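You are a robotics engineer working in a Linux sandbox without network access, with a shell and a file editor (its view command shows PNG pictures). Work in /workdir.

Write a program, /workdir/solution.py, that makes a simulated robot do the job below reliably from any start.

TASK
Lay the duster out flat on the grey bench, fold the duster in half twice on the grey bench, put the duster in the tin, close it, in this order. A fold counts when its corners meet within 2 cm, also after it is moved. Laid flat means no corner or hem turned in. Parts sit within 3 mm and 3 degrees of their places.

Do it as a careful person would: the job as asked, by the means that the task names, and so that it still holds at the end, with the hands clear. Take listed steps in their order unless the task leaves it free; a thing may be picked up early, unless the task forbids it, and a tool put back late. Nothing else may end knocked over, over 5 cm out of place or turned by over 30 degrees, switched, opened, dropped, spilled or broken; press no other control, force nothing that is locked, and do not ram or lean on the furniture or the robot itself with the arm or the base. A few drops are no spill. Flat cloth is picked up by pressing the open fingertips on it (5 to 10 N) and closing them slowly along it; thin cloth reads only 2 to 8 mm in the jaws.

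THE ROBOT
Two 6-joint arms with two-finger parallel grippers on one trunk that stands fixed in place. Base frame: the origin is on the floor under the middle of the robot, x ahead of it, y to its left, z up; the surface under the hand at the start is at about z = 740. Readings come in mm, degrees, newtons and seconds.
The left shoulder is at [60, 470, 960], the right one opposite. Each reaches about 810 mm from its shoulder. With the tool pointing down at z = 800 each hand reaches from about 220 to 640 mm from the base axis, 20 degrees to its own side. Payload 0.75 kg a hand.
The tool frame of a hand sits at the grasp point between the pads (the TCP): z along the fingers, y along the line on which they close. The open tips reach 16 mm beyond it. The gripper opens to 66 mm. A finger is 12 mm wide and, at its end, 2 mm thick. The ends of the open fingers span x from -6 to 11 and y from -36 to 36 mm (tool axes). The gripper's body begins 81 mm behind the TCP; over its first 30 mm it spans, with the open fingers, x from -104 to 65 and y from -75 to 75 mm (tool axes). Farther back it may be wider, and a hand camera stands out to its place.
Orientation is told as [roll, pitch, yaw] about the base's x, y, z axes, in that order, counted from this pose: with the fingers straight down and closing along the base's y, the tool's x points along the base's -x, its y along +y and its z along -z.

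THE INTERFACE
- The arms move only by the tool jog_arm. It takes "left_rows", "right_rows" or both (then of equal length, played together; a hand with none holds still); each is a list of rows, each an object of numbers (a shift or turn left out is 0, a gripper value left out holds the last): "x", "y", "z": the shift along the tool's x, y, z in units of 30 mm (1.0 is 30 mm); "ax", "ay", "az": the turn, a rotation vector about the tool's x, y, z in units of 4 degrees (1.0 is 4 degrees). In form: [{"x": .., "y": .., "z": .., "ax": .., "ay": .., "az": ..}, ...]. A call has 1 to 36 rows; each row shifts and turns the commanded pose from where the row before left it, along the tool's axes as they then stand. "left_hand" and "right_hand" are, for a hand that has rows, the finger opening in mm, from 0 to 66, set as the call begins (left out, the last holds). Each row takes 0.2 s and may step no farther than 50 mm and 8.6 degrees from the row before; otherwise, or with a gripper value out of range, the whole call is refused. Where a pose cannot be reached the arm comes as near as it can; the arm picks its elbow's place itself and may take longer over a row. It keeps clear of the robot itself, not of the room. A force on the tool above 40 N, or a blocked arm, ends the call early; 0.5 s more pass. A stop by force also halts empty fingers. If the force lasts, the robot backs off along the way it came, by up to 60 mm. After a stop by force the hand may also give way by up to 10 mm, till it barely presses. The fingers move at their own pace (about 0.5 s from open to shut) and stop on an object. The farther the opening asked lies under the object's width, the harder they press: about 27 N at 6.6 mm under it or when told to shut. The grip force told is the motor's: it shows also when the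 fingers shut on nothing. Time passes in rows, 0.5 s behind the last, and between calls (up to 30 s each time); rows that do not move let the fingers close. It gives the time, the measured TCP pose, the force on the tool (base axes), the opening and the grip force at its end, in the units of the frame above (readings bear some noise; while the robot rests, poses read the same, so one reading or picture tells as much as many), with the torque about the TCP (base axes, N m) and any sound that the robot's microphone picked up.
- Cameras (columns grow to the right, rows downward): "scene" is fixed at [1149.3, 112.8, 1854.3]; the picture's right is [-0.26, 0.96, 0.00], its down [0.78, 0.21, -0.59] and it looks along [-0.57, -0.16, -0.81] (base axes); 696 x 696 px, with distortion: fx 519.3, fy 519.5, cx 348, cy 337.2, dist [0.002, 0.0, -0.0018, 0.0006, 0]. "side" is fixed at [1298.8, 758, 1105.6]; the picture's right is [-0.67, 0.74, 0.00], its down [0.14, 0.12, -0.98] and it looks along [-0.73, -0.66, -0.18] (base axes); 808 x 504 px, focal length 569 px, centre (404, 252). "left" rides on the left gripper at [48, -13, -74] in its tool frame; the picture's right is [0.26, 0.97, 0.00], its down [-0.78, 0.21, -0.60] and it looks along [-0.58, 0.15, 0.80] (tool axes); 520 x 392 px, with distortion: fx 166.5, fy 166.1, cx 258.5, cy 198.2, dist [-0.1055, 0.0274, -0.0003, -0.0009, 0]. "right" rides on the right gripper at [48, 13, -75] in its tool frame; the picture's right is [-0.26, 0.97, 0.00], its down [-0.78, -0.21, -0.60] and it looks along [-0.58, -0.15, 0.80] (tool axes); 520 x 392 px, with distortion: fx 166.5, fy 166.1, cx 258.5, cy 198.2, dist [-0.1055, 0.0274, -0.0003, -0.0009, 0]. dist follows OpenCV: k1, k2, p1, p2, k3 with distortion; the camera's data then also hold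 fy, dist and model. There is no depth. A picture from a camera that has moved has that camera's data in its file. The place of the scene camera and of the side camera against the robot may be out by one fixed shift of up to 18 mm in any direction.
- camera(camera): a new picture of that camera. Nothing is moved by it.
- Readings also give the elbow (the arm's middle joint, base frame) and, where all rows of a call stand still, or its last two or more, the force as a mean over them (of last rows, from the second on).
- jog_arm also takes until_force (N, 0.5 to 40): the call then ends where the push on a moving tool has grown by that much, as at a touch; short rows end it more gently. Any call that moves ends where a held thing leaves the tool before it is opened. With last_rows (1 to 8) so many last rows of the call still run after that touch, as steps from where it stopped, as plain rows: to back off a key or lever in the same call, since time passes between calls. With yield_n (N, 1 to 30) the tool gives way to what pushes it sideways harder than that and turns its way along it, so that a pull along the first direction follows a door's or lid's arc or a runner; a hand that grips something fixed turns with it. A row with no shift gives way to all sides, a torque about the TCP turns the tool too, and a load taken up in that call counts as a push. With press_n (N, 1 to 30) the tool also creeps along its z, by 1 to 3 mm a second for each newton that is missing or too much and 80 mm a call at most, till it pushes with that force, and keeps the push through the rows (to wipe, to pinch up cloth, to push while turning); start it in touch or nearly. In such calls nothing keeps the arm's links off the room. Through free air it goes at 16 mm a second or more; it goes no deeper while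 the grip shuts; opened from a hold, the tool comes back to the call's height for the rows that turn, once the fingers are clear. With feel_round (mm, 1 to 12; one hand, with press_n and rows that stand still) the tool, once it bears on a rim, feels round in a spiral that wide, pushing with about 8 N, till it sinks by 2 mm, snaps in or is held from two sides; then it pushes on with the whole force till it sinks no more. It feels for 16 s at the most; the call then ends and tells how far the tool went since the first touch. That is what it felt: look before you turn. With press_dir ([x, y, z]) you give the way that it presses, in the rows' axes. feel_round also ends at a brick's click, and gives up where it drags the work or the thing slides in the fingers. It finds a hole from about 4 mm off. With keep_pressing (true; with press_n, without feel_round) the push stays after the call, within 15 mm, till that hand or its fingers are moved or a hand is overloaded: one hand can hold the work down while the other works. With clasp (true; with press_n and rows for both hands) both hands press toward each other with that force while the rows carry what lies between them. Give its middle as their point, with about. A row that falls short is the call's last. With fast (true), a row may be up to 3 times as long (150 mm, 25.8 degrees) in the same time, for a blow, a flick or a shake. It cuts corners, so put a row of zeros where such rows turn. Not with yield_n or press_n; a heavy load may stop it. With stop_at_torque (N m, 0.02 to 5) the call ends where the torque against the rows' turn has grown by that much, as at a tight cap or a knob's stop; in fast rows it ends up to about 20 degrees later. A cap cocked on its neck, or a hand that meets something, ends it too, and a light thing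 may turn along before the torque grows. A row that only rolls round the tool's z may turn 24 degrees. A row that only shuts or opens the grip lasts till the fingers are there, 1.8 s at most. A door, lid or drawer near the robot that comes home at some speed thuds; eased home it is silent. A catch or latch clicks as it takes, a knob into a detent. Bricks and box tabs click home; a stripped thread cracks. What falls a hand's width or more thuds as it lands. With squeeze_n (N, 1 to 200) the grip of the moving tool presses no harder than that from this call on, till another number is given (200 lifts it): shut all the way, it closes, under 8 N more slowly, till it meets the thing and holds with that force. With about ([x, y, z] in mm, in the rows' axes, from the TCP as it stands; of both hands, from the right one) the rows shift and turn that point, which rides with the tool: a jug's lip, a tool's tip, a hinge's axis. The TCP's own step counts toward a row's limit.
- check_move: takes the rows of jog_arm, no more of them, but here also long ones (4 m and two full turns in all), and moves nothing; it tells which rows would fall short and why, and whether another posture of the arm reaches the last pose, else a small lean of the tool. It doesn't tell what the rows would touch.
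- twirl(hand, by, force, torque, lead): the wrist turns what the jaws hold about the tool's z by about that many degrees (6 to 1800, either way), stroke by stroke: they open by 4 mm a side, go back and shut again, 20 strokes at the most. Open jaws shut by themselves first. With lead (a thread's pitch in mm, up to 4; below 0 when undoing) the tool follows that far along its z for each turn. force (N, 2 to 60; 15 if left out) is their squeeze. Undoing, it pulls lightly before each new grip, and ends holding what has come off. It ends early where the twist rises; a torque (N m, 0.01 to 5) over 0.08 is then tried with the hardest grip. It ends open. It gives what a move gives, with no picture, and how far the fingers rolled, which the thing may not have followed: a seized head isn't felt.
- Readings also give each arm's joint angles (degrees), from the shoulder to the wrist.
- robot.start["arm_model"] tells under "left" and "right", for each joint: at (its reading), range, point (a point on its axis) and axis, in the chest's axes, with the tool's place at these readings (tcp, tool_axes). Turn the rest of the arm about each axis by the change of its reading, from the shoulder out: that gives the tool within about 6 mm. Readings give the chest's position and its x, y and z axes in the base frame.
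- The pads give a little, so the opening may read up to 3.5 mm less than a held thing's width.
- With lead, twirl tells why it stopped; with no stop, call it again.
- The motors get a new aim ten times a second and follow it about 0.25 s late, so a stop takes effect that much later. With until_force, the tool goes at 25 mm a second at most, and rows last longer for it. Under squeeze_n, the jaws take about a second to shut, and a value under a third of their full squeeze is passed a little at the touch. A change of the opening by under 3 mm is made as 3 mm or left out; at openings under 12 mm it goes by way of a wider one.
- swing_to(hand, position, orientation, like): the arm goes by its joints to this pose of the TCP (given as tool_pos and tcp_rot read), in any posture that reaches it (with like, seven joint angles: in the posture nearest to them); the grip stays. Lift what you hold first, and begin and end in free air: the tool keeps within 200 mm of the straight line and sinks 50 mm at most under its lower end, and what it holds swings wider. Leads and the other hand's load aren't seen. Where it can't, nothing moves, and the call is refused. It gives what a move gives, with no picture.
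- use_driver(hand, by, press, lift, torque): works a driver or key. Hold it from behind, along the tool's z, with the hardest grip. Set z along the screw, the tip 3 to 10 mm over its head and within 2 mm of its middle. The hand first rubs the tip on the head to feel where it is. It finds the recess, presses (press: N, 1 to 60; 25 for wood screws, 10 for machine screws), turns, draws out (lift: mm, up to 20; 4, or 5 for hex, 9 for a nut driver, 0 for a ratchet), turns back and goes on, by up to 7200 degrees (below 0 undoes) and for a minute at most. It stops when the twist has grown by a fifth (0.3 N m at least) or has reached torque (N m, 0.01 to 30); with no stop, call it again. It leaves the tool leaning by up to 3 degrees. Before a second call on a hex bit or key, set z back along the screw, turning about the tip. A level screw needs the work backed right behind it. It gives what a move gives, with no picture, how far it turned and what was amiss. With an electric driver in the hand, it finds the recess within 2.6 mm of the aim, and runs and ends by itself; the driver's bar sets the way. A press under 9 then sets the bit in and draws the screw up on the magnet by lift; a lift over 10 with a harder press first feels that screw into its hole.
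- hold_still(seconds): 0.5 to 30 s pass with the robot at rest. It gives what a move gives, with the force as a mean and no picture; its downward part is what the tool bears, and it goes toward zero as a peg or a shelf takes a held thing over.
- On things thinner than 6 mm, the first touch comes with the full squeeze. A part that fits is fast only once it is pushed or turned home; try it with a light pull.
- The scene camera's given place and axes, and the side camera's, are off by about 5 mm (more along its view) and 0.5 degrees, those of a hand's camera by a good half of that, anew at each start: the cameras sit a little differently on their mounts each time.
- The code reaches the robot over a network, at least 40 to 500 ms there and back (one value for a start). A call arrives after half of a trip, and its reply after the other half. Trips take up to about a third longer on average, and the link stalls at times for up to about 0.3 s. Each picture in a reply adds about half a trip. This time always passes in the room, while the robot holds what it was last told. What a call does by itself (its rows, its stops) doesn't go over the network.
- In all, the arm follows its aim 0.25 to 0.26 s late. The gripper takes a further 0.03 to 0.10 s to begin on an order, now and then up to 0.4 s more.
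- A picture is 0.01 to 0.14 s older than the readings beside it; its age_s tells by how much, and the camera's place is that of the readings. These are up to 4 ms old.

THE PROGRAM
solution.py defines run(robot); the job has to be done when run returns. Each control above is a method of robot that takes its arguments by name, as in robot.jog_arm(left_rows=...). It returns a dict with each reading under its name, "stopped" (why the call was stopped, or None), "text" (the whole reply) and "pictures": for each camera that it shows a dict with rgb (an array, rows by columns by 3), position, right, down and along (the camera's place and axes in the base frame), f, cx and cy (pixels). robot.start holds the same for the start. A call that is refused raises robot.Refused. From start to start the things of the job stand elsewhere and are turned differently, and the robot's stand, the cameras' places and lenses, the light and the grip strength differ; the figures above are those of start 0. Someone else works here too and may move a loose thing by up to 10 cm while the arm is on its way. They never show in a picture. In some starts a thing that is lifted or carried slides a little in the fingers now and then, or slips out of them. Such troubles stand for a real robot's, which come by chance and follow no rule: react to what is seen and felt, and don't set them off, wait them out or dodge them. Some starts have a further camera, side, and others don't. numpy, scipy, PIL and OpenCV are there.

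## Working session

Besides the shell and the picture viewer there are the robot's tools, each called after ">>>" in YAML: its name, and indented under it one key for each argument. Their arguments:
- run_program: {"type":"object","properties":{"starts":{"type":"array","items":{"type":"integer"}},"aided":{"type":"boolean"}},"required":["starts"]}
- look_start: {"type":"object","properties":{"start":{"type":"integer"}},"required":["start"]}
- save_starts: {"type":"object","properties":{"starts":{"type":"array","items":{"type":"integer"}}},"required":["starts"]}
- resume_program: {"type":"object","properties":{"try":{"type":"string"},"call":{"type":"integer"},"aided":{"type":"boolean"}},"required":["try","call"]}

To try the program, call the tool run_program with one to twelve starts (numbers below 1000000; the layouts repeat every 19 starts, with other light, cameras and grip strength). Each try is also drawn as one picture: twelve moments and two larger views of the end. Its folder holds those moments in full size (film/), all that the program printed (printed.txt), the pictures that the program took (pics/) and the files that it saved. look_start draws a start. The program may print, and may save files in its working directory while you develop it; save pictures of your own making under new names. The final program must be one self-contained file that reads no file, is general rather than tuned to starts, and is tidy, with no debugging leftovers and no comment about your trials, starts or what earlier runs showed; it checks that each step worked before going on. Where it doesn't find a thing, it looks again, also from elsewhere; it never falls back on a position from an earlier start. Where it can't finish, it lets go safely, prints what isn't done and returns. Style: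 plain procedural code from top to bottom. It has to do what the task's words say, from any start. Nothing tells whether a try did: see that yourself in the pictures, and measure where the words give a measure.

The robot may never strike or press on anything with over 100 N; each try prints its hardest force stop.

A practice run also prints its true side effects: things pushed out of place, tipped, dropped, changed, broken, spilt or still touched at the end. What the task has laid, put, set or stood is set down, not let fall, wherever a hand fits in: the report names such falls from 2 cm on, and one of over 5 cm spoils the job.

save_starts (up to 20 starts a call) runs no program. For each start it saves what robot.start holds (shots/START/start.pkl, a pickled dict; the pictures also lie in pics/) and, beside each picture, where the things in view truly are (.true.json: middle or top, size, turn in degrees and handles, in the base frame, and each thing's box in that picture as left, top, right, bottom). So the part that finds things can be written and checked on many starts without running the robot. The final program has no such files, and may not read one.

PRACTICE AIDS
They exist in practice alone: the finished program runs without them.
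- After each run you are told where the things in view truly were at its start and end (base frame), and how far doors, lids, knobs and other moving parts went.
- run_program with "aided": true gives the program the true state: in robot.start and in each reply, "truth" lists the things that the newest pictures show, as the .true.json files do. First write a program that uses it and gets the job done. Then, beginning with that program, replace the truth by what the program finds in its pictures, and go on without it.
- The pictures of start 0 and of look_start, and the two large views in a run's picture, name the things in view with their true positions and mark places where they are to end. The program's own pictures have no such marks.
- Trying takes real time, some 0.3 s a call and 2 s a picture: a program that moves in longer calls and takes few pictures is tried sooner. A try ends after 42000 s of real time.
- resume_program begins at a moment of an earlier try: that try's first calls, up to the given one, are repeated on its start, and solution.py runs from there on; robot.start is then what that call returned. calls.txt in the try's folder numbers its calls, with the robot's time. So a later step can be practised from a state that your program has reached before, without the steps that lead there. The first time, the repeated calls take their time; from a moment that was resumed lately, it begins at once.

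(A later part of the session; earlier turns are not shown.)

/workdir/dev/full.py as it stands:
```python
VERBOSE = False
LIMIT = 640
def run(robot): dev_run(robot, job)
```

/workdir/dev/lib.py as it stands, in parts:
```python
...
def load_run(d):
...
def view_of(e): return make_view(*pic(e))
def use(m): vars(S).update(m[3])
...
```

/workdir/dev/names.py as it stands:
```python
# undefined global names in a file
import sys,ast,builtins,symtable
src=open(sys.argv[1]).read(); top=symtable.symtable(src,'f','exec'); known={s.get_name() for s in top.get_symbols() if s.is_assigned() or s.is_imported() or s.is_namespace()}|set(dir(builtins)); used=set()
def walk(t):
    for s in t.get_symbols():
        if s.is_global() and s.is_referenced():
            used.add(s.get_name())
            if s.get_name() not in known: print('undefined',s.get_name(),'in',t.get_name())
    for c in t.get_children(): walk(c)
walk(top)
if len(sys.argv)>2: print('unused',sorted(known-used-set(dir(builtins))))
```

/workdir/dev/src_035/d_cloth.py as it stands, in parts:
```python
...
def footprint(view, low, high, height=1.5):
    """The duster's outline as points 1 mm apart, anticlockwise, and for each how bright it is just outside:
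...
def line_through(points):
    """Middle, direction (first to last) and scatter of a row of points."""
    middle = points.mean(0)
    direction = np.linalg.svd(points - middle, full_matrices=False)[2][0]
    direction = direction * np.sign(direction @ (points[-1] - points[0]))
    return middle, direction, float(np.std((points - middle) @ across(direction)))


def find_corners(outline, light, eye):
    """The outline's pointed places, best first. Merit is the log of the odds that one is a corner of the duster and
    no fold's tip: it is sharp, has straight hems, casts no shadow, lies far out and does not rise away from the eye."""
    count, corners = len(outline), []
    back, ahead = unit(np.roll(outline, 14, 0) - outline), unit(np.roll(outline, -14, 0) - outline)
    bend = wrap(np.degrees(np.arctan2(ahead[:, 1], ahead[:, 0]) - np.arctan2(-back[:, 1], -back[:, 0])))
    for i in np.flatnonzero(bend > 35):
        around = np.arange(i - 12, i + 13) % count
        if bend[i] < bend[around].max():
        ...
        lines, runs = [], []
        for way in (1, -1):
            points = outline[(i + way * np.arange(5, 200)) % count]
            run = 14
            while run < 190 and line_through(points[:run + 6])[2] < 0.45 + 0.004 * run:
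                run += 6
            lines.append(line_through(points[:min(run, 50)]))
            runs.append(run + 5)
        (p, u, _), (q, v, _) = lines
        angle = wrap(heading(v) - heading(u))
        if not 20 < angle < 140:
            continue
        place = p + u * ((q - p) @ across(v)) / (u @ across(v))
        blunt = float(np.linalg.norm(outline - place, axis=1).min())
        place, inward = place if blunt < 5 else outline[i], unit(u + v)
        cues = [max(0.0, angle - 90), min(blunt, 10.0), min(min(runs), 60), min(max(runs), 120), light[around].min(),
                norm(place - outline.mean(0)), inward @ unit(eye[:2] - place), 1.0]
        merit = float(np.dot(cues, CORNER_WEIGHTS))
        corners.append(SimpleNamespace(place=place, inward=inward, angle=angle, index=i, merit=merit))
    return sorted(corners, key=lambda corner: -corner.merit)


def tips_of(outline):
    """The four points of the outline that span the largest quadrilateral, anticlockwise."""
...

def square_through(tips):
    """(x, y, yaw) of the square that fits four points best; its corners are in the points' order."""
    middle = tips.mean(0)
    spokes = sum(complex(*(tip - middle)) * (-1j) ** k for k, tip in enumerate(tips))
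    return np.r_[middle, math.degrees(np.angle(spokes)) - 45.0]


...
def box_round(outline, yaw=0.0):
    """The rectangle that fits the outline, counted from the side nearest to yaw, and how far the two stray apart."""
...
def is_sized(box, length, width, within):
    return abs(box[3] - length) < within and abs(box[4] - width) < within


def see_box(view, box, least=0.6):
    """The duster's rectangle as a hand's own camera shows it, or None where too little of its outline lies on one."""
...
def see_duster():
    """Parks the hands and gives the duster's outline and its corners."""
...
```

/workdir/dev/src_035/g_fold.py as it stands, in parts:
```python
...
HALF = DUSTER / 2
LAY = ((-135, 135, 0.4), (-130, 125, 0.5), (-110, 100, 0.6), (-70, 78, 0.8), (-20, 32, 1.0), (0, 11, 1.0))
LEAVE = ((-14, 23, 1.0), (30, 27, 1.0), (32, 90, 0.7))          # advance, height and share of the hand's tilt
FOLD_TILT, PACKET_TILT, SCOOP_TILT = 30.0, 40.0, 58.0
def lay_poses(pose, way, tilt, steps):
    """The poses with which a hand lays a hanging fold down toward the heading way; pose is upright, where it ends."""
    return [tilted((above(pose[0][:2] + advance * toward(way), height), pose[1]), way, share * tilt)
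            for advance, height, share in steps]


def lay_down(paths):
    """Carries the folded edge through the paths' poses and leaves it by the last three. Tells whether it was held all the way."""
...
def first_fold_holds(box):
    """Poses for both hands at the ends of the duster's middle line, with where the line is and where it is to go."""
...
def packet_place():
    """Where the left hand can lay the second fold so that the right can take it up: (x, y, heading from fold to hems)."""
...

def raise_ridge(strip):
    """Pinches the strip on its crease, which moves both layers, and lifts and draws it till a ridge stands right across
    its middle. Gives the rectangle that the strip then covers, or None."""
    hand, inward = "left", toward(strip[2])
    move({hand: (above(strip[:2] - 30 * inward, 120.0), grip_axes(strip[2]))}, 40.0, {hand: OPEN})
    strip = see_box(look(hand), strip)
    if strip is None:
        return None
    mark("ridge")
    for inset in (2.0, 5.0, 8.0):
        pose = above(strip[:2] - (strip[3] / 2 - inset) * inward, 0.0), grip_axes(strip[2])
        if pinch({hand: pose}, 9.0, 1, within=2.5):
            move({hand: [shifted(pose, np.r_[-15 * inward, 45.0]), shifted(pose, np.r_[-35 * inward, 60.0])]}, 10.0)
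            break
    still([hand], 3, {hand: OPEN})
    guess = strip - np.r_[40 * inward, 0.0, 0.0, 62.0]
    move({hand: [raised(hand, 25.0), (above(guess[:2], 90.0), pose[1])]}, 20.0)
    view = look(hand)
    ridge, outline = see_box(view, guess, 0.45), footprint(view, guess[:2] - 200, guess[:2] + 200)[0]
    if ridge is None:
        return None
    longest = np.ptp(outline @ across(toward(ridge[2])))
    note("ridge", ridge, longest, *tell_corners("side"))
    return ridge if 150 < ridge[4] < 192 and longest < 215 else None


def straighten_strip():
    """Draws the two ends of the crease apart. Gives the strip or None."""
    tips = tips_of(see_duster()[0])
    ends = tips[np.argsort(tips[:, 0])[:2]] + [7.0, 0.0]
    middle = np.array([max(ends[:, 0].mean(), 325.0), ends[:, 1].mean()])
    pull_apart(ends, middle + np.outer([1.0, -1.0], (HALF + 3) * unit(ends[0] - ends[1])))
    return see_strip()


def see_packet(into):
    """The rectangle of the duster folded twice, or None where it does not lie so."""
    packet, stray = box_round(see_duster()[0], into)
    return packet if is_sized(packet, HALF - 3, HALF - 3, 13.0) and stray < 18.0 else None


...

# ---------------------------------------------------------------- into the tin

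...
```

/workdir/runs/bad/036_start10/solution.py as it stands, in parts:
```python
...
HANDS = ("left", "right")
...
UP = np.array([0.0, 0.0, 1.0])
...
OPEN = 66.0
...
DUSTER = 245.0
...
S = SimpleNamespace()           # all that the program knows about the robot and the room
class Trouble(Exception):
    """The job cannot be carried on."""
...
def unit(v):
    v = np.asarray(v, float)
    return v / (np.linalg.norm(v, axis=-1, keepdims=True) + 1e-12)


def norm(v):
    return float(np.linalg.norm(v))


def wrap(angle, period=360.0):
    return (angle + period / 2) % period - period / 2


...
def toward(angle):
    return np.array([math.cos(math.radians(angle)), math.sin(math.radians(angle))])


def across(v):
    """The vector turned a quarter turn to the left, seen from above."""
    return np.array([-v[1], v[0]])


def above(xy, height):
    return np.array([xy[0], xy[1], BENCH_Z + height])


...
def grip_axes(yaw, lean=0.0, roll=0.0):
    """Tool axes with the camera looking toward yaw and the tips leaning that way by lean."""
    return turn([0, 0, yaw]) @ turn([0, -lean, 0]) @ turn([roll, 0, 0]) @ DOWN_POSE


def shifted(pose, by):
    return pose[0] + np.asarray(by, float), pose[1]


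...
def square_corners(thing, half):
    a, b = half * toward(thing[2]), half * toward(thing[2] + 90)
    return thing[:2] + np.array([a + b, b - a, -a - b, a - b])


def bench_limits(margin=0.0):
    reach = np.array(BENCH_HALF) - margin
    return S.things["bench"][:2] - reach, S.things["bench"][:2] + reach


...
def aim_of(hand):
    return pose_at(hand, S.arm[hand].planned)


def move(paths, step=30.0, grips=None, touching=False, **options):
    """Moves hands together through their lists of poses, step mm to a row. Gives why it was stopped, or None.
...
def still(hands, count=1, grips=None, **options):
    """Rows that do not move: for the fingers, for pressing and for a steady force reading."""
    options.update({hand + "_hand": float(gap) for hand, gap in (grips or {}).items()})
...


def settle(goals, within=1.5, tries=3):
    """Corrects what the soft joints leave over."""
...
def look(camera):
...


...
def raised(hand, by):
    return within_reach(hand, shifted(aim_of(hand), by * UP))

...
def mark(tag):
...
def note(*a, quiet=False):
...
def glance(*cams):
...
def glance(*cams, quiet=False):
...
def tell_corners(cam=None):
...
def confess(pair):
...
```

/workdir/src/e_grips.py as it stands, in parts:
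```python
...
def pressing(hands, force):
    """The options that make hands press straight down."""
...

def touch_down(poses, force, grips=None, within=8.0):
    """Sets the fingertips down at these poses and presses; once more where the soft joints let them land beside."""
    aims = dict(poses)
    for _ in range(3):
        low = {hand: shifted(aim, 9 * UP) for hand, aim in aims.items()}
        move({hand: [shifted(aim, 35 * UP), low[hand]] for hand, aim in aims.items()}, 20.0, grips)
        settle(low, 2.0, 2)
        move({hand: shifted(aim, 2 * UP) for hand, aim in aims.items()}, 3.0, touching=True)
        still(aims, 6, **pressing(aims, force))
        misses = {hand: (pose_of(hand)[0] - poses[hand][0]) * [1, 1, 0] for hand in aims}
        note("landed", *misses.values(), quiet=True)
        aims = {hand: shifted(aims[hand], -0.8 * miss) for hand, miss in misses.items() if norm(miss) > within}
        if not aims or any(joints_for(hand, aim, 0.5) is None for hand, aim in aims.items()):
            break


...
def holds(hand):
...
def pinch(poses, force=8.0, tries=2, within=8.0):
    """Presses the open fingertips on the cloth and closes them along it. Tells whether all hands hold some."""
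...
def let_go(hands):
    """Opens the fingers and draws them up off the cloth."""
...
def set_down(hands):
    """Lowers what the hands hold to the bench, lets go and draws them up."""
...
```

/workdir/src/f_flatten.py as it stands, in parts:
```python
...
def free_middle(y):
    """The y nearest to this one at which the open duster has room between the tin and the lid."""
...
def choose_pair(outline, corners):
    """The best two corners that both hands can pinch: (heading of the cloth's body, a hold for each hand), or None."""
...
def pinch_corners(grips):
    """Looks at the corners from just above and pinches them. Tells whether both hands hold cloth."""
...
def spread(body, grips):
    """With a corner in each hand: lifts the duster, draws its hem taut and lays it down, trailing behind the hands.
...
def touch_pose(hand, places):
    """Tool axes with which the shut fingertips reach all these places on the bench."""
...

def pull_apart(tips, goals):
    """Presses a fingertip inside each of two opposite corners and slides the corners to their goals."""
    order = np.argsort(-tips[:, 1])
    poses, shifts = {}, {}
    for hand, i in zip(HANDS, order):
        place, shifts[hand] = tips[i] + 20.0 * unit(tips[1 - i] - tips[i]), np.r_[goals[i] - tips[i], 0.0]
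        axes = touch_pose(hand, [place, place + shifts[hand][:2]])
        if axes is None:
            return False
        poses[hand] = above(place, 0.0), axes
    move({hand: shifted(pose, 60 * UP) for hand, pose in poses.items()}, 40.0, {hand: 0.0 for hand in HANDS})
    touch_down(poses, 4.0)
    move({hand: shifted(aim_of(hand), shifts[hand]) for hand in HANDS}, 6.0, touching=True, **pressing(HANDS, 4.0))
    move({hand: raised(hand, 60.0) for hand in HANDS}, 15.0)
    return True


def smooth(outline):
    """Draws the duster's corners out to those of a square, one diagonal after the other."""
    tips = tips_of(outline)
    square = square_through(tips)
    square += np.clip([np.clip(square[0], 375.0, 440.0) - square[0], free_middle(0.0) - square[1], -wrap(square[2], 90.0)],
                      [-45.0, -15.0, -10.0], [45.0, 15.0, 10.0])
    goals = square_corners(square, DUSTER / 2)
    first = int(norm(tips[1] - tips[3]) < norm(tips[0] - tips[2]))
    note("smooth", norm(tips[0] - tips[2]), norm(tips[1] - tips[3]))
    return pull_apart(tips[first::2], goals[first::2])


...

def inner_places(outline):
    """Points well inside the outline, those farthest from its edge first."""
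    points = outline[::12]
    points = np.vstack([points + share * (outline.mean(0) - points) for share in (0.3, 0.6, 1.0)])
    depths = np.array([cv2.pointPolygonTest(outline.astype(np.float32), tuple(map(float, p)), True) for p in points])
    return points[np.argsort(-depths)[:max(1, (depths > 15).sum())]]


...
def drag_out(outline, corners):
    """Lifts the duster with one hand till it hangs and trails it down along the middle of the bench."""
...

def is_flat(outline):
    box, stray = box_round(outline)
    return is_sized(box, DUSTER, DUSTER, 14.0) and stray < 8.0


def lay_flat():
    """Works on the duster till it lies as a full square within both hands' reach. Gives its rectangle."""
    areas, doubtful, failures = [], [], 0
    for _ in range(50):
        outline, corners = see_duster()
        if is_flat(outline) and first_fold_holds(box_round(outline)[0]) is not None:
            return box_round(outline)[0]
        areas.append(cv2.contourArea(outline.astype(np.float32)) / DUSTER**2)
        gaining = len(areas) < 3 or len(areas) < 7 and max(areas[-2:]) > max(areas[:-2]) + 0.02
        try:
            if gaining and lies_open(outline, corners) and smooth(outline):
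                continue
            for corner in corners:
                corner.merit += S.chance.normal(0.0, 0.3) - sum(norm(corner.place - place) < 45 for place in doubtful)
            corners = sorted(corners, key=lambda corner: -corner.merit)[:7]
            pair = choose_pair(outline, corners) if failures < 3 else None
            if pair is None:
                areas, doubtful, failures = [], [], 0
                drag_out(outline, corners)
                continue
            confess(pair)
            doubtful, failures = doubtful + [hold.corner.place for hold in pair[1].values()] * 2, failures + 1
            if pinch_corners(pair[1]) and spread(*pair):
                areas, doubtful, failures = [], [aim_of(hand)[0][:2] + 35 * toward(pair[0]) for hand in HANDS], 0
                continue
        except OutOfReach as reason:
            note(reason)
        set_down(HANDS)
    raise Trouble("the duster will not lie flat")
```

```bash
cd /workdir; cat > dev/ed.py <<'E'
def sub(f, a, b):
    f='/workdir/src/'+f; s=open(f).read(); assert s.count(a)==1,(f,a,s.count(a)); open(f,'w').write(s.replace(a,b))
def cut(f, a, b, new):
    f='/workdir/src/'+f; s=open(f).read(); i=s.index(a); j=s.index(b,i) if b else len(s); open(f,'w').write(s[:i]+new+s[j:])
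E
python3 - <<'E'
exec(open('/workdir/dev/ed.py').read())
d='d_cloth.py'
sub(d,'''def find_corners(''','''def crossing(first, second):
    """Where two lines meet."""
    (p, u, _), (q, v, _) = first, second
    return p + u * ((q - p) @ across(v)) / (u @ across(v) + 1e-9)


def find_corners(''')
sub(d,'''        (p, u, _), (q, v, _) = lines
        angle''','''        u, v = lines[0][1], lines[1][1]
        angle''')
sub(d,'place = p + u * ((q - p) @ across(v)) / (u @ across(v))\n        blunt','place = crossing(*lines)\n        blunt')
sub(d,'''def square_through(''','''def sharpened(outline, tip):
    """Where the hems beside this tip of the outline would meet if its corner lay flat."""
    index = np.linalg.norm(outline - tip, axis=1).argmin()
    place = crossing(*(line_through(outline[(index + way * np.arange(30, 70)) % len(outline)]) for way in (1, -1)))
    return place if norm(place - tip) < 27 and norm(place - outline.mean(0)) > norm(tip - outline.mean(0)) else tip


def square_through(''')
e='e_grips.py'
cut(e,'def touch_down(','        misses =','''def touch_down(poses, force, grips=None, within=8.0, ways_up=None):
    """Sets the fingertips down at these poses and presses; once more where the soft joints let them land beside."""
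    aims, up = dict(poses), ways_up or {hand: UP for hand in poses}
    for _ in range(3):
        low = {hand: shifted(aim, 9 * up[hand]) for hand, aim in aims.items()}
        move({hand: [shifted(aim, 35 * up[hand]), low[hand]] for hand, aim in aims.items()}, 20.0, grips)
        settle(low, 2.0, 2)
        move({hand: shifted(aim, 2 * up[hand]) for hand, aim in aims.items()}, 3.0, touching=True)
        still(aims, 6, **pressing(aims, force))
''')
f='f_flatten.py'
cut(f,'def pull_apart(','def smooth(','''def pull_apart(tips, goals, inset):
    """Strokes a fingertip down on each of two opposite corners, from within, and slides the corners to their goals."""
    poses, shifts, ways_up = {}, {}, {}
    for hand, i in zip(HANDS, np.argsort(-tips[:, 1])):
        inward = unit(tips[1 - i] - tips[i])
        place, shifts[hand], ways_up[hand] = tips[i] + inset * inward, np.r_[goals[i] - tips[i], 0.0], np.r_[inward, 1.0]
        axes = touch_pose(hand, [place + 35 * inward, place, place + shifts[hand][:2]])
        if axes is None:
            return False
        poses[hand] = above(place, 0.0), axes
    move({hand: shifted(pose, 35 * ways_up[hand] + 25 * UP) for hand, pose in poses.items()}, 40.0, {hand: 0.0 for hand in HANDS})
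    touch_down(poses, 4.0, ways_up=ways_up)
    glance(*HANDS)
    move({hand: shifted(aim_of(hand), shifts[hand]) for hand in HANDS}, 6.0, touching=True, **pressing(HANDS, 4.0))
    move({hand: raised(hand, 60.0) for hand in HANDS}, 15.0)
    return True


''')
cut(f,'def smooth(','def inner_places(','''def smooth(outline, turn_number):
    """Draws two opposite corners of the duster out to those of a square."""
    tips = np.array([sharpened(outline, tip) for tip in tips_of(outline)])
    square = square_through(tips)
    square += np.clip([np.clip(square[0], 375.0, 440.0) - square[0], free_middle(0.0) - square[1], -wrap(square[2], 90.0)],
                      [-45.0, -15.0, -10.0], [45.0, 15.0, 10.0])
    goals = square_corners(square, DUSTER / 2)
    first = int(np.prod(tips[0] - tips[2]) > 0) ^ turn_number % 2
    note("smooth", norm(tips[0] - tips[2]), norm(tips[1] - tips[3]))
    return pull_apart(tips[first::2], goals[first::2], 11.0)


''')
cut(f,'def is_flat(',None,'''def is_flat(outline):
    box, stray = box_round(outline)
    return is_sized(box, DUSTER, DUSTER, 14.5) and stray < 8.5


def lay_flat():
    """Works on the duster till it lies as a full square within both hands' reach. Gives its rectangle."""
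    areas, doubtful, tail, failures = [], [], np.zeros(2), 0
    for _ in range(80):
        outline, corners = see_duster()
        if is_flat(outline) and first_fold_holds(box_round(outline)[0]) is not None:
            return box_round(outline)[0]
        areas.append(cv2.contourArea(outline.astype(np.float32)) / DUSTER**2)
        gaining = len(areas) < 3 or len(areas) < 7 and max(areas[-2:]) > max(areas[:-2]) + 0.02
        try:
            if gaining and areas[-1] > 0.76 and smooth(outline, len(areas)):
                continue
            for corner in corners:
                corner.merit += S.chance.normal(0.0, 0.3) - sum(norm(corner.place - place) < 50 for place in doubtful)
                corner.merit += 2.0 * (areas[-1] < 0.6 and 0 < (outline @ tail).max() - corner.place @ tail + 5 < 25 * norm(tail))
            corners = sorted(corners, key=lambda corner: -corner.merit)[:7]
            pair = choose_pair(outline, corners) if failures < 3 else None
            if pair is None:
                areas, doubtful, tail, failures = [], [], np.zeros(2), 0
                drag_out(outline, corners)
                continue
            confess(pair)
            doubtful, failures = doubtful + [hold.corner.place for hold in pair[1].values()] * 2, failures + 1
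            if pinch_corners(pair[1]) and spread(*pair):
                areas, tail, failures = [], toward(pair[0]), 0
                doubtful = [aim_of(hand)[0][:2] - 40 * tail for hand in HANDS]
                continue
        except OutOfReach as reason:
            note(reason)
        set_down(HANDS)
    raise Trouble("the duster will not lie flat")
''')
g='g_fold.py'
cut(g,'def raise_ridge(','def straighten_strip(','''def grip_ridge(strip):
    """Pinches the strip on its crease, which moves both layers, and lifts and draws it till a ridge stands right across
    its middle. The jaws then slide along the ridge, so that it cannot topple, and shut on it. Tells whether they hold it."""
    hand, inward = "left", toward(strip[2])
    move({hand: (above(strip[:2] - 30 * inward, 120.0), grip_axes(strip[2]))}, 40.0, {hand: OPEN})
    strip = see_box(look(hand), strip)
    if strip is None:
        return False
    mark("ridge")
    for inset in (2.0, 5.0, 8.0):
        pose = above(strip[:2] - (strip[3] / 2 - inset) * inward, 0.0), grip_axes(strip[2])
        if pinch({hand: pose}, 9.0, 1, within=2.5):
            break
    else:
        return False
    path = [shifted(pose, np.r_[advance * inward, height]) for advance, height in ((-12, 42), (-30, 52), (-40, 26), (22, 18))]
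    move({hand: path[:-1]}, 10.0)
    still([hand], 2, {hand: 36.0})
    glance("side")
    move({hand: path[-1]}, 12.0)
    settle({hand: path[-1]})
    glance("left")
    still([hand], 3, {hand: 0.0})
    glance("left")
    note("gripped", S.arm[hand].gap, *tell_corners("side"))
    return holds(hand)


''')
sub(g,'unit(ends[0] - ends[1])))','unit(ends[0] - ends[1])), 20.0)')
cut(g,'def see_packet(','# ---------------------------------------------------------------- into the tin','''def is_packet(outline, longest):
    """Whether the outline is that of the duster folded twice: a full square of about half its side."""
    sides = cv2.minAreaRect(outline.astype(np.float32))[1]
    return 100 < min(sides) and max(sides) < longest and cv2.contourArea(outline.astype(np.float32)) > 0.82 * np.prod(sides)


def see_packet(into):
    """The rectangle of the duster folded twice, or None where it does not lie so."""
    outline = see_duster()[0]
    return box_round(outline, into)[0] if is_packet(outline, 136.0) else None


def fold_again(strip):
    """Takes the strip by a ridge across its middle and lays it down doubled. Gives the packet or None."""
    hand, end = "left", packet_place()
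    for _ in range(4):
        if grip_ridge(strip):
            mark("fold2")
            path = lay_poses((above(end, 0.0), grip_axes(end[2] - 90)), end[2] + 180, PACKET_TILT, LAY + LEAVE)
            return see_packet(end[2]) if lay_down({hand: [raised(hand, 120.0)] + path}) else None
        let_go([hand])
        strip = straighten_strip()
        if strip is None:
            break
    return None


''')
sub(g,'''    box, stray = box_round(outline)
    return is_sized(box, HALF + 4, HALF + 4, 25.0) and stray < 26.0 and outside''','''    return is_packet(outline, 150.0) and outside''')
E
sed -i 's/^LIMIT = 640/LIMIT = 520/' dev/full.py; dev/build.sh dev/full.py; python3 dev/names.py solution.py x; python3 - <<'E'
exec(open('/workdir/dev/lib.py').read())
for run,n in (('032_start8',319),('032_start10',217),('032_start2',207),('035_start9',147),('032_start6',364)):
    log=load_run(run); e=[e for e in log if e[0]=='mark' and e[2]=='see' and e[1]==n][0]; use(e); c=[x for x in log if x[0]=='call' and x[1]<=n and x[4]['pictures']][-1]
    o=footprint(view_of(c),*bench_limits(-30.))[0]; s=cv2.minAreaRect(o.astype(np.float32))[1]; print(run,np.array(s),cv2.contourArea(o.astype(np.float32))/np.prod(s))
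E
```

```text
BUILD OK
unused ['layout', 'rect_of', 'restore']
032_start8 [139.2 141.7] 0.7963473124338362
032_start10 [125.4 129.8] 0.8996485021770855
032_start2 [127.7 118.5] 0.8651625525246425
035_start9 [118.2 127.7] 0.8616433122109175
032_start6 [124.1 129.1] 0.9147383561534574
```

```bash
cd /workdir && ls && wc -l src/*.py solution.py && python3 dev/names.py solution.py x; cat dev/full.py
```

```text
dev
pics
runs
shots
solution.py
src
start0
   268 src/a_geometry.py
   209 src/b_things.py
   188 src/c_motion.py
   154 src/d_cloth.py
   173 src/e_grips.py
   248 src/f_flatten.py
   245 src/g_fold.py
   145 src/h_lid.py
    41 src/i_main.py
  1764 solution.py
  3435 total
unused ['layout', 'rect_of', 'restore']
VERBOSE = False
LIMIT = 520
def run(robot): dev_run(robot, job)
```

>>> run_program:
  starts: [0,1,3,4,5,6,8,9,12,13,15,16]
  aided: true

```text
start 0: the program ran to its end; ended at 522 s after 386 calls; force stops 0; side effects: lens cloth is still touched; picture: runs/037_start0/film.png
truly, at the start (base frame, mm): duster middle [447.0, -36.0, 756.0], its own corners [[350.0, 13.0, 746.0], [440.0, -22.0, 741.0], [552.0, -108.0, 741.0], [541.0, -14.0, 741.0]], 34% lying open; grey bench top [530.0, -40.0, 740.0], turned -90.0 degrees; box top [499.0, -421.0, 744.0], turned 51.0 degrees; tin middle [499.0, -421.0, 762.0], turned 51.0 degrees; blue lid middle [447.0, 228.0, 757.0], turned -44.0 degrees
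truly, at the end (base frame, mm): duster middle [487.0, 14.0, 751.0], its own corners [[500.0, -93.0, 756.0], [469.0, -85.0, 741.0], [425.0, 125.0, 748.0], [478.0, 100.0, 760.0]], 34% lying open; grey bench top [530.0, -40.0, 740.0], turned -90.0 degrees; box top [503.0, -424.0, 744.0], turned 52.0 degrees; tin middle [503.0, -424.0, 762.0], turned 52.0 degrees; blue lid middle [442.0, 429.0, 757.0], turned 0.0 degrees; etch cell leaflet middle [739.0, 210.0, 508.0], turned -90.0 degrees; polishing holder leaflet middle [739.0, -290.0, 508.0], turned -90.0 degrees
time limit
wall 4180

start 1: the program ran to its end; ended at 522 s after 353 calls; force stops 0; side effects: lens cloth is still touched; picture: runs/037_start1/film.png
truly, at the start (base frame, mm): duster middle [345.0, 72.0, 756.0], its own corners [[364.0, 211.0, 741.0], [345.0, 92.0, 741.0], [376.0, -70.0, 741.0], [310.0, 93.0, 775.0]], 33% lying open; grey bench top [480.0, 60.0, 740.0], turned -90.0 degrees; box top [355.0, -218.0, 744.0], turned -82.0 degrees; tin middle [355.0, -218.0, 762.0], turned -82.0 degrees; blue lid middle [442.0, 387.0, 757.0], turned -81.0 degrees
truly, at the end (base frame, mm): duster middle [227.0, 65.0, 871.0], its own corners [[208.0, 189.0, 784.0], [203.0, -29.0, 760.0], [247.0, -72.0, 920.0], [254.0, 167.0, 895.0]], 17% lying open; grey bench top [480.0, 60.0, 740.0], turned -90.0 degrees; box top [355.0, -218.0, 744.0], turned -82.0 degrees; tin middle [355.0, -218.0, 762.0], turned -82.0 degrees; blue lid middle [437.0, 429.0, 757.0], turned -90.0 degrees
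time limit
wall 4165

start 3: the program ran to its end; ended at 522 s after 407 calls; force stops 0; side effects: lens cloth is still touched; picture: runs/037_start3/film.png
truly, at the start (base frame, mm): duster middle [409.0, 22.0, 753.0], its own corners [[375.0, 162.0, 746.0], [395.0, 51.0, 741.0], [488.0, -77.0, 741.0], [512.0, 35.0, 742.0]], 43% lying open; grey bench top [530.0, 60.0, 740.0], turned -90.0 degrees; box top [430.0, -221.0, 744.0], turned 4.0 degrees; tin middle [430.0, -221.0, 762.0], turned 4.0 degrees; blue lid middle [444.0, 279.0, 757.0], turned 154.0 degrees
truly, at the end (base frame, mm): duster middle [339.0, 42.0, 749.0], its own corners [[280.0, -82.0, 744.0], [247.0, 160.0, 741.0], [474.0, 119.0, 744.0], [323.0, -24.0, 741.0]], 61% lying open; grey bench top [530.0, 60.0, 740.0], turned -90.0 degrees; box top [430.0, -221.0, 744.0], turned 4.0 degrees; tin middle [430.0, -221.0, 762.0], turned 4.0 degrees; blue lid middle [441.0, 429.0, 757.0], turned -179.0 degrees
time limit
wall 3969

start 4: the program ran to its end; ended at 523 s after 406 calls; force stops 0; side effects: lens cloth is still touched; picture: runs/037_start4/film.png
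truly, at the start (base frame, mm): duster middle [338.0, -73.0, 756.0], its own corners [[251.0, 5.0, 763.0], [324.0, -58.0, 741.0], [410.0, -187.0, 741.0], [436.0, -70.0, 741.0]], 35% lying open; grey bench top [530.0, -40.0, 740.0], turned -90.0 degrees; box top [465.0, -358.0, 744.0], turned -152.0 degrees; tin middle [465.0, -358.0, 762.0], turned -152.0 degrees; blue lid middle [468.0, 207.0, 757.0], turned 161.0 degrees
truly, at the end (base frame, mm): duster middle [443.0, -34.0, 948.0], its own corners [[402.0, -26.0, 969.0], [406.0, -63.0, 891.0], [449.0, 49.0, 844.0], [410.0, 61.0, 975.0]], 20% lying open; grey bench top [530.0, -40.0, 740.0], turned -90.0 degrees; box top [465.0, -358.0, 744.0], turned -152.0 degrees; tin middle [465.0, -358.0, 762.0], turned -152.0 degrees; blue lid middle [465.0, 420.0, 757.0], turned -180.0 degrees
time limit
wall 4500

start 5: the program ran to its end; ended at 523 s after 360 calls; force stops 0; side effects: lens cloth is still touched; picture: runs/037_start5/film.png
truly, at the start (base frame, mm): duster middle [448.0, 43.0, 756.0], its own corners [[451.0, 182.0, 741.0], [457.0, 78.0, 741.0], [494.0, -96.0, 741.0], [403.0, 54.0, 765.0]], 31% lying open; grey bench top [580.0, 60.0, 740.0], turned -90.0 degrees; box top [511.0, -316.0, 744.0], turned 20.0 degrees; tin middle [511.0, -316.0, 762.0], turned 20.0 degrees; blue lid middle [586.0, 414.0, 757.0], turned 135.0 degrees
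truly, at the end (base frame, mm): duster middle [223.0, 0.0, 906.0], its own corners [[215.0, 110.0, 805.0], [248.0, -91.0, 840.0], [234.0, -116.0, 932.0], [250.0, 102.0, 902.0]], 19% lying open; grey bench top [580.0, 60.0, 740.0], turned -90.0 degrees; box top [511.0, -316.0, 744.0], turned 20.0 degrees; tin middle [511.0, -316.0, 762.0], turned 20.0 degrees; blue lid middle [555.0, 499.0, 757.0], turned 135.0 degrees
time limit
wall 4145

start 6: the program ran to its end; ended at 521 s after 380 calls; force stops 0; side effects: lens cloth is still touched; picture: runs/037_start6/film.png
truly, at the start (base frame, mm): duster middle [318.0, -52.0, 757.0], its own corners [[219.0, 23.0, 763.0], [317.0, -34.0, 741.0], [417.0, -150.0, 741.0], [406.0, -26.0, 741.0]], 33% lying open; grey bench top [530.0, -40.0, 740.0], turned -90.0 degrees; box top [470.0, -388.0, 744.0], turned -26.0 degrees; tin middle [470.0, -388.0, 762.0], turned -26.0 degrees; blue lid middle [432.0, 176.0, 757.0], turned -83.0 degrees
truly, at the end (base frame, mm): duster middle [288.0, 176.0, 743.0], its own corners [[334.0, 244.0, 742.0], [332.0, 243.0, 741.0], [337.0, 236.0, 741.0], [336.0, 239.0, 743.0]], 27% lying open; grey bench top [530.0, -40.0, 740.0], turned -90.0 degrees; box top [470.0, -388.0, 744.0], turned -26.0 degrees; tin middle [470.0, -388.0, 762.0], turned -26.0 degrees; blue lid middle [423.0, 436.0, 757.0], turned -89.0 degrees
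time limit
wall 3588

start 8: the program ran to its end; ended at 520 s after 372 calls; force stops 0; side effects: lens cloth is still touched; picture: runs/037_start8/film.png
truly, at the start (base frame, mm): duster middle [382.0, -6.0, 754.0], its own corners [[311.0, 94.0, 778.0], [377.0, 20.0, 741.0], [446.0, -96.0, 743.0], [494.0, -4.0, 741.0]], 41% lying open; grey bench top [530.0, 10.0, 740.0], turned -90.0 degrees; box top [366.0, -282.0, 744.0], turned 105.0 degrees; tin middle [366.0, -282.0, 762.0], turned 105.0 degrees; blue lid middle [415.0, 270.0, 757.0], turned 126.0 degrees
truly, at the end (base frame, mm): duster middle [444.0, 21.0, 745.0], its own corners [[391.0, 164.0, 741.0], [548.0, 87.0, 741.0], [443.0, -114.0, 741.0], [311.0, -60.0, 741.0]], 72% lying open; grey bench top [530.0, 10.0, 740.0], turned -90.0 degrees; box top [366.0, -282.0, 744.0], turned 105.0 degrees; tin middle [366.0, -282.0, 762.0], turned 105.0 degrees; blue lid middle [416.0, 430.0, 757.0], turned -179.0 degrees; etch cell leaflet middle [739.0, 260.0, 508.0], turned -90.0 degrees
time limit
wall 3865

start 9: the program ran to its end; ended at 521 s after 392 calls; force stops 0; side effects: none; picture: runs/037_start9/film.png
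truly, at the start (base frame, mm): duster middle [421.0, -62.0, 752.0], its own corners [[322.0, 0.0, 743.0], [413.0, -58.0, 740.0], [526.0, -152.0, 741.0], [513.0, -22.0, 741.0]], 36% lying open; grey bench top [530.0, -40.0, 740.0], turned -90.0 degrees; box top [374.0, -369.0, 744.0], turned -90.0 degrees; tin middle [374.0, -369.0, 762.0], turned -90.0 degrees; blue lid middle [424.0, 225.0, 757.0], turned 33.0 degrees
truly, at the end (base frame, mm): duster middle [404.0, 45.0, 741.0], its own corners [[458.0, 169.0, 741.0], [458.0, -73.0, 741.0], [459.0, -77.0, 741.0], [458.0, 167.0, 749.0]], 52% lying open; grey bench top [530.0, -40.0, 740.0], turned -90.0 degrees; box top [374.0, -369.0, 744.0], turned -90.0 degrees; tin middle [374.0, -369.0, 762.0], turned -90.0 degrees; blue lid middle [370.0, 431.0, 757.0], turned 0.0 degrees
time limit
wall 3998

start 12: the program ran to its end; ended at 521 s after 376 calls; force stops 0; side effects: lens cloth is still touched; picture: runs/037_start12/film.png
truly, at the start (base frame, mm): duster middle [359.0, -128.0, 753.0], its own corners [[325.0, 12.0, 746.0], [345.0, -99.0, 741.0], [438.0, -227.0, 741.0], [462.0, -115.0, 742.0]], 43% lying open; grey bench top [480.0, -90.0, 740.0], turned -90.0 degrees; box top [406.0, -460.0, 744.0], turned -22.0 degrees; tin middle [406.0, -460.0, 762.0], turned -22.0 degrees; blue lid middle [486.0, 170.0, 757.0], turned 112.0 degrees
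truly, at the end (base frame, mm): duster middle [412.0, 1.0, 743.0], its own corners [[482.0, 126.0, 740.0], [314.0, 116.0, 744.0], [317.0, -127.0, 741.0], [482.0, -111.0, 748.0]], 69% lying open; grey bench top [480.0, -90.0, 740.0], turned -90.0 degrees; box top [406.0, -460.0, 744.0], turned -22.0 degrees; tin middle [406.0, -460.0, 762.0], turned -22.0 degrees; blue lid middle [446.0, 407.0, 757.0], turned 91.0 degrees; etch cell leaflet middle [689.0, 160.0, 508.0], turned -90.0 degrees
time limit
wall 4036

start 13: the program ran to its end; ended at 520 s after 363 calls; force stops 0; side effects: none; picture: runs/037_start13/film.png
truly, at the start (base frame, mm): duster middle [273.0, -1.0, 755.0], its own corners [[196.0, 92.0, 754.0], [280.0, 30.0, 741.0], [334.0, -120.0, 741.0], [377.0, 8.0, 741.0]], 39% lying open; grey bench top [480.0, 10.0, 740.0], turned -90.0 degrees; box top [281.0, -322.0, 744.0], turned -177.0 degrees; tin middle [281.0, -322.0, 762.0], turned -177.0 degrees; blue lid middle [282.0, 264.0, 757.0], turned -85.0 degrees
truly, at the end (base frame, mm): duster middle [448.0, -1.0, 748.0], its own corners [[417.0, -140.0, 741.0], [332.0, 56.0, 741.0], [470.0, 143.0, 754.0], [486.0, -82.0, 741.0]], 51% lying open; grey bench top [480.0, 10.0, 740.0], turned -90.0 degrees; box top [280.0, -332.0, 744.0], turned -177.0 degrees; tin middle [280.0, -332.0, 762.0], turned -177.0 degrees; blue lid middle [299.0, 428.0, 757.0], turned -89.0 degrees; polishing holder leaflet middle [689.0, -240.0, 508.0], turned -90.0 degrees
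time limit
wall 4164

start 15: the program ran to its end; ended at 521 s after 338 calls; force stops 0; side effects: none; picture: runs/037_start15/film.png
truly, at the start (base frame, mm): duster middle [343.0, -30.0, 754.0], its own corners [[306.0, 108.0, 741.0], [319.0, -13.0, 741.0], [423.0, -111.0, 741.0], [438.0, -21.0, 741.0]], 38% lying open; grey bench top [480.0, 10.0, 740.0], turned -90.0 degrees; box top [433.0, -280.0, 744.0], turned 96.0 degrees; tin middle [433.0, -280.0, 762.0], turned 96.0 degrees; blue lid middle [342.0, 263.0, 757.0], turned -39.0 degrees
truly, at the end (base frame, mm): duster middle [291.0, 176.0, 744.0], its own corners [[344.0, 234.0, 743.0], [336.0, 243.0, 742.0], [339.0, 241.0, 742.0], [330.0, 236.0, 741.0]], 27% lying open; grey bench top [480.0, 10.0, 740.0], turned -90.0 degrees; box top [433.0, -280.0, 744.0], turned 96.0 degrees; tin middle [433.0, -280.0, 762.0], turned 96.0 degrees; blue lid middle [340.0, 428.0, 757.0], turned 1.0 degrees
time limit
wall 3981

start 16: the program ran to its end; ended at 520 s after 368 calls; force stops 0; side effects: none; picture: runs/037_start16/film.png
truly, at the start (base frame, mm): duster middle [359.0, -78.0, 753.0], its own corners [[325.0, 62.0, 746.0], [345.0, -49.0, 741.0], [438.0, -177.0, 741.0], [462.0, -65.0, 741.0]], 43% lying open; grey bench top [480.0, -40.0, 740.0], turned -90.0 degrees; box top [391.0, -371.0, 744.0], turned 133.0 degrees; tin middle [391.0, -371.0, 762.0], turned 133.0 degrees; blue lid middle [297.0, 186.0, 757.0], turned -141.0 degrees
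truly, at the end (base frame, mm): duster middle [398.0, 43.0, 742.0], its own corners [[455.0, -76.0, 741.0], [455.0, -76.0, 742.0], [450.0, 165.0, 742.0], [449.0, 163.0, 741.0]], 53% lying open; grey bench top [480.0, -40.0, 740.0], turned -90.0 degrees; box top [399.0, -377.0, 744.0], turned 132.0 degrees; tin middle [399.0, -377.0, 762.0], turned 132.0 degrees; blue lid middle [298.0, 427.0, 757.0], turned -89.0 degrees
time limit
wall 3799
```

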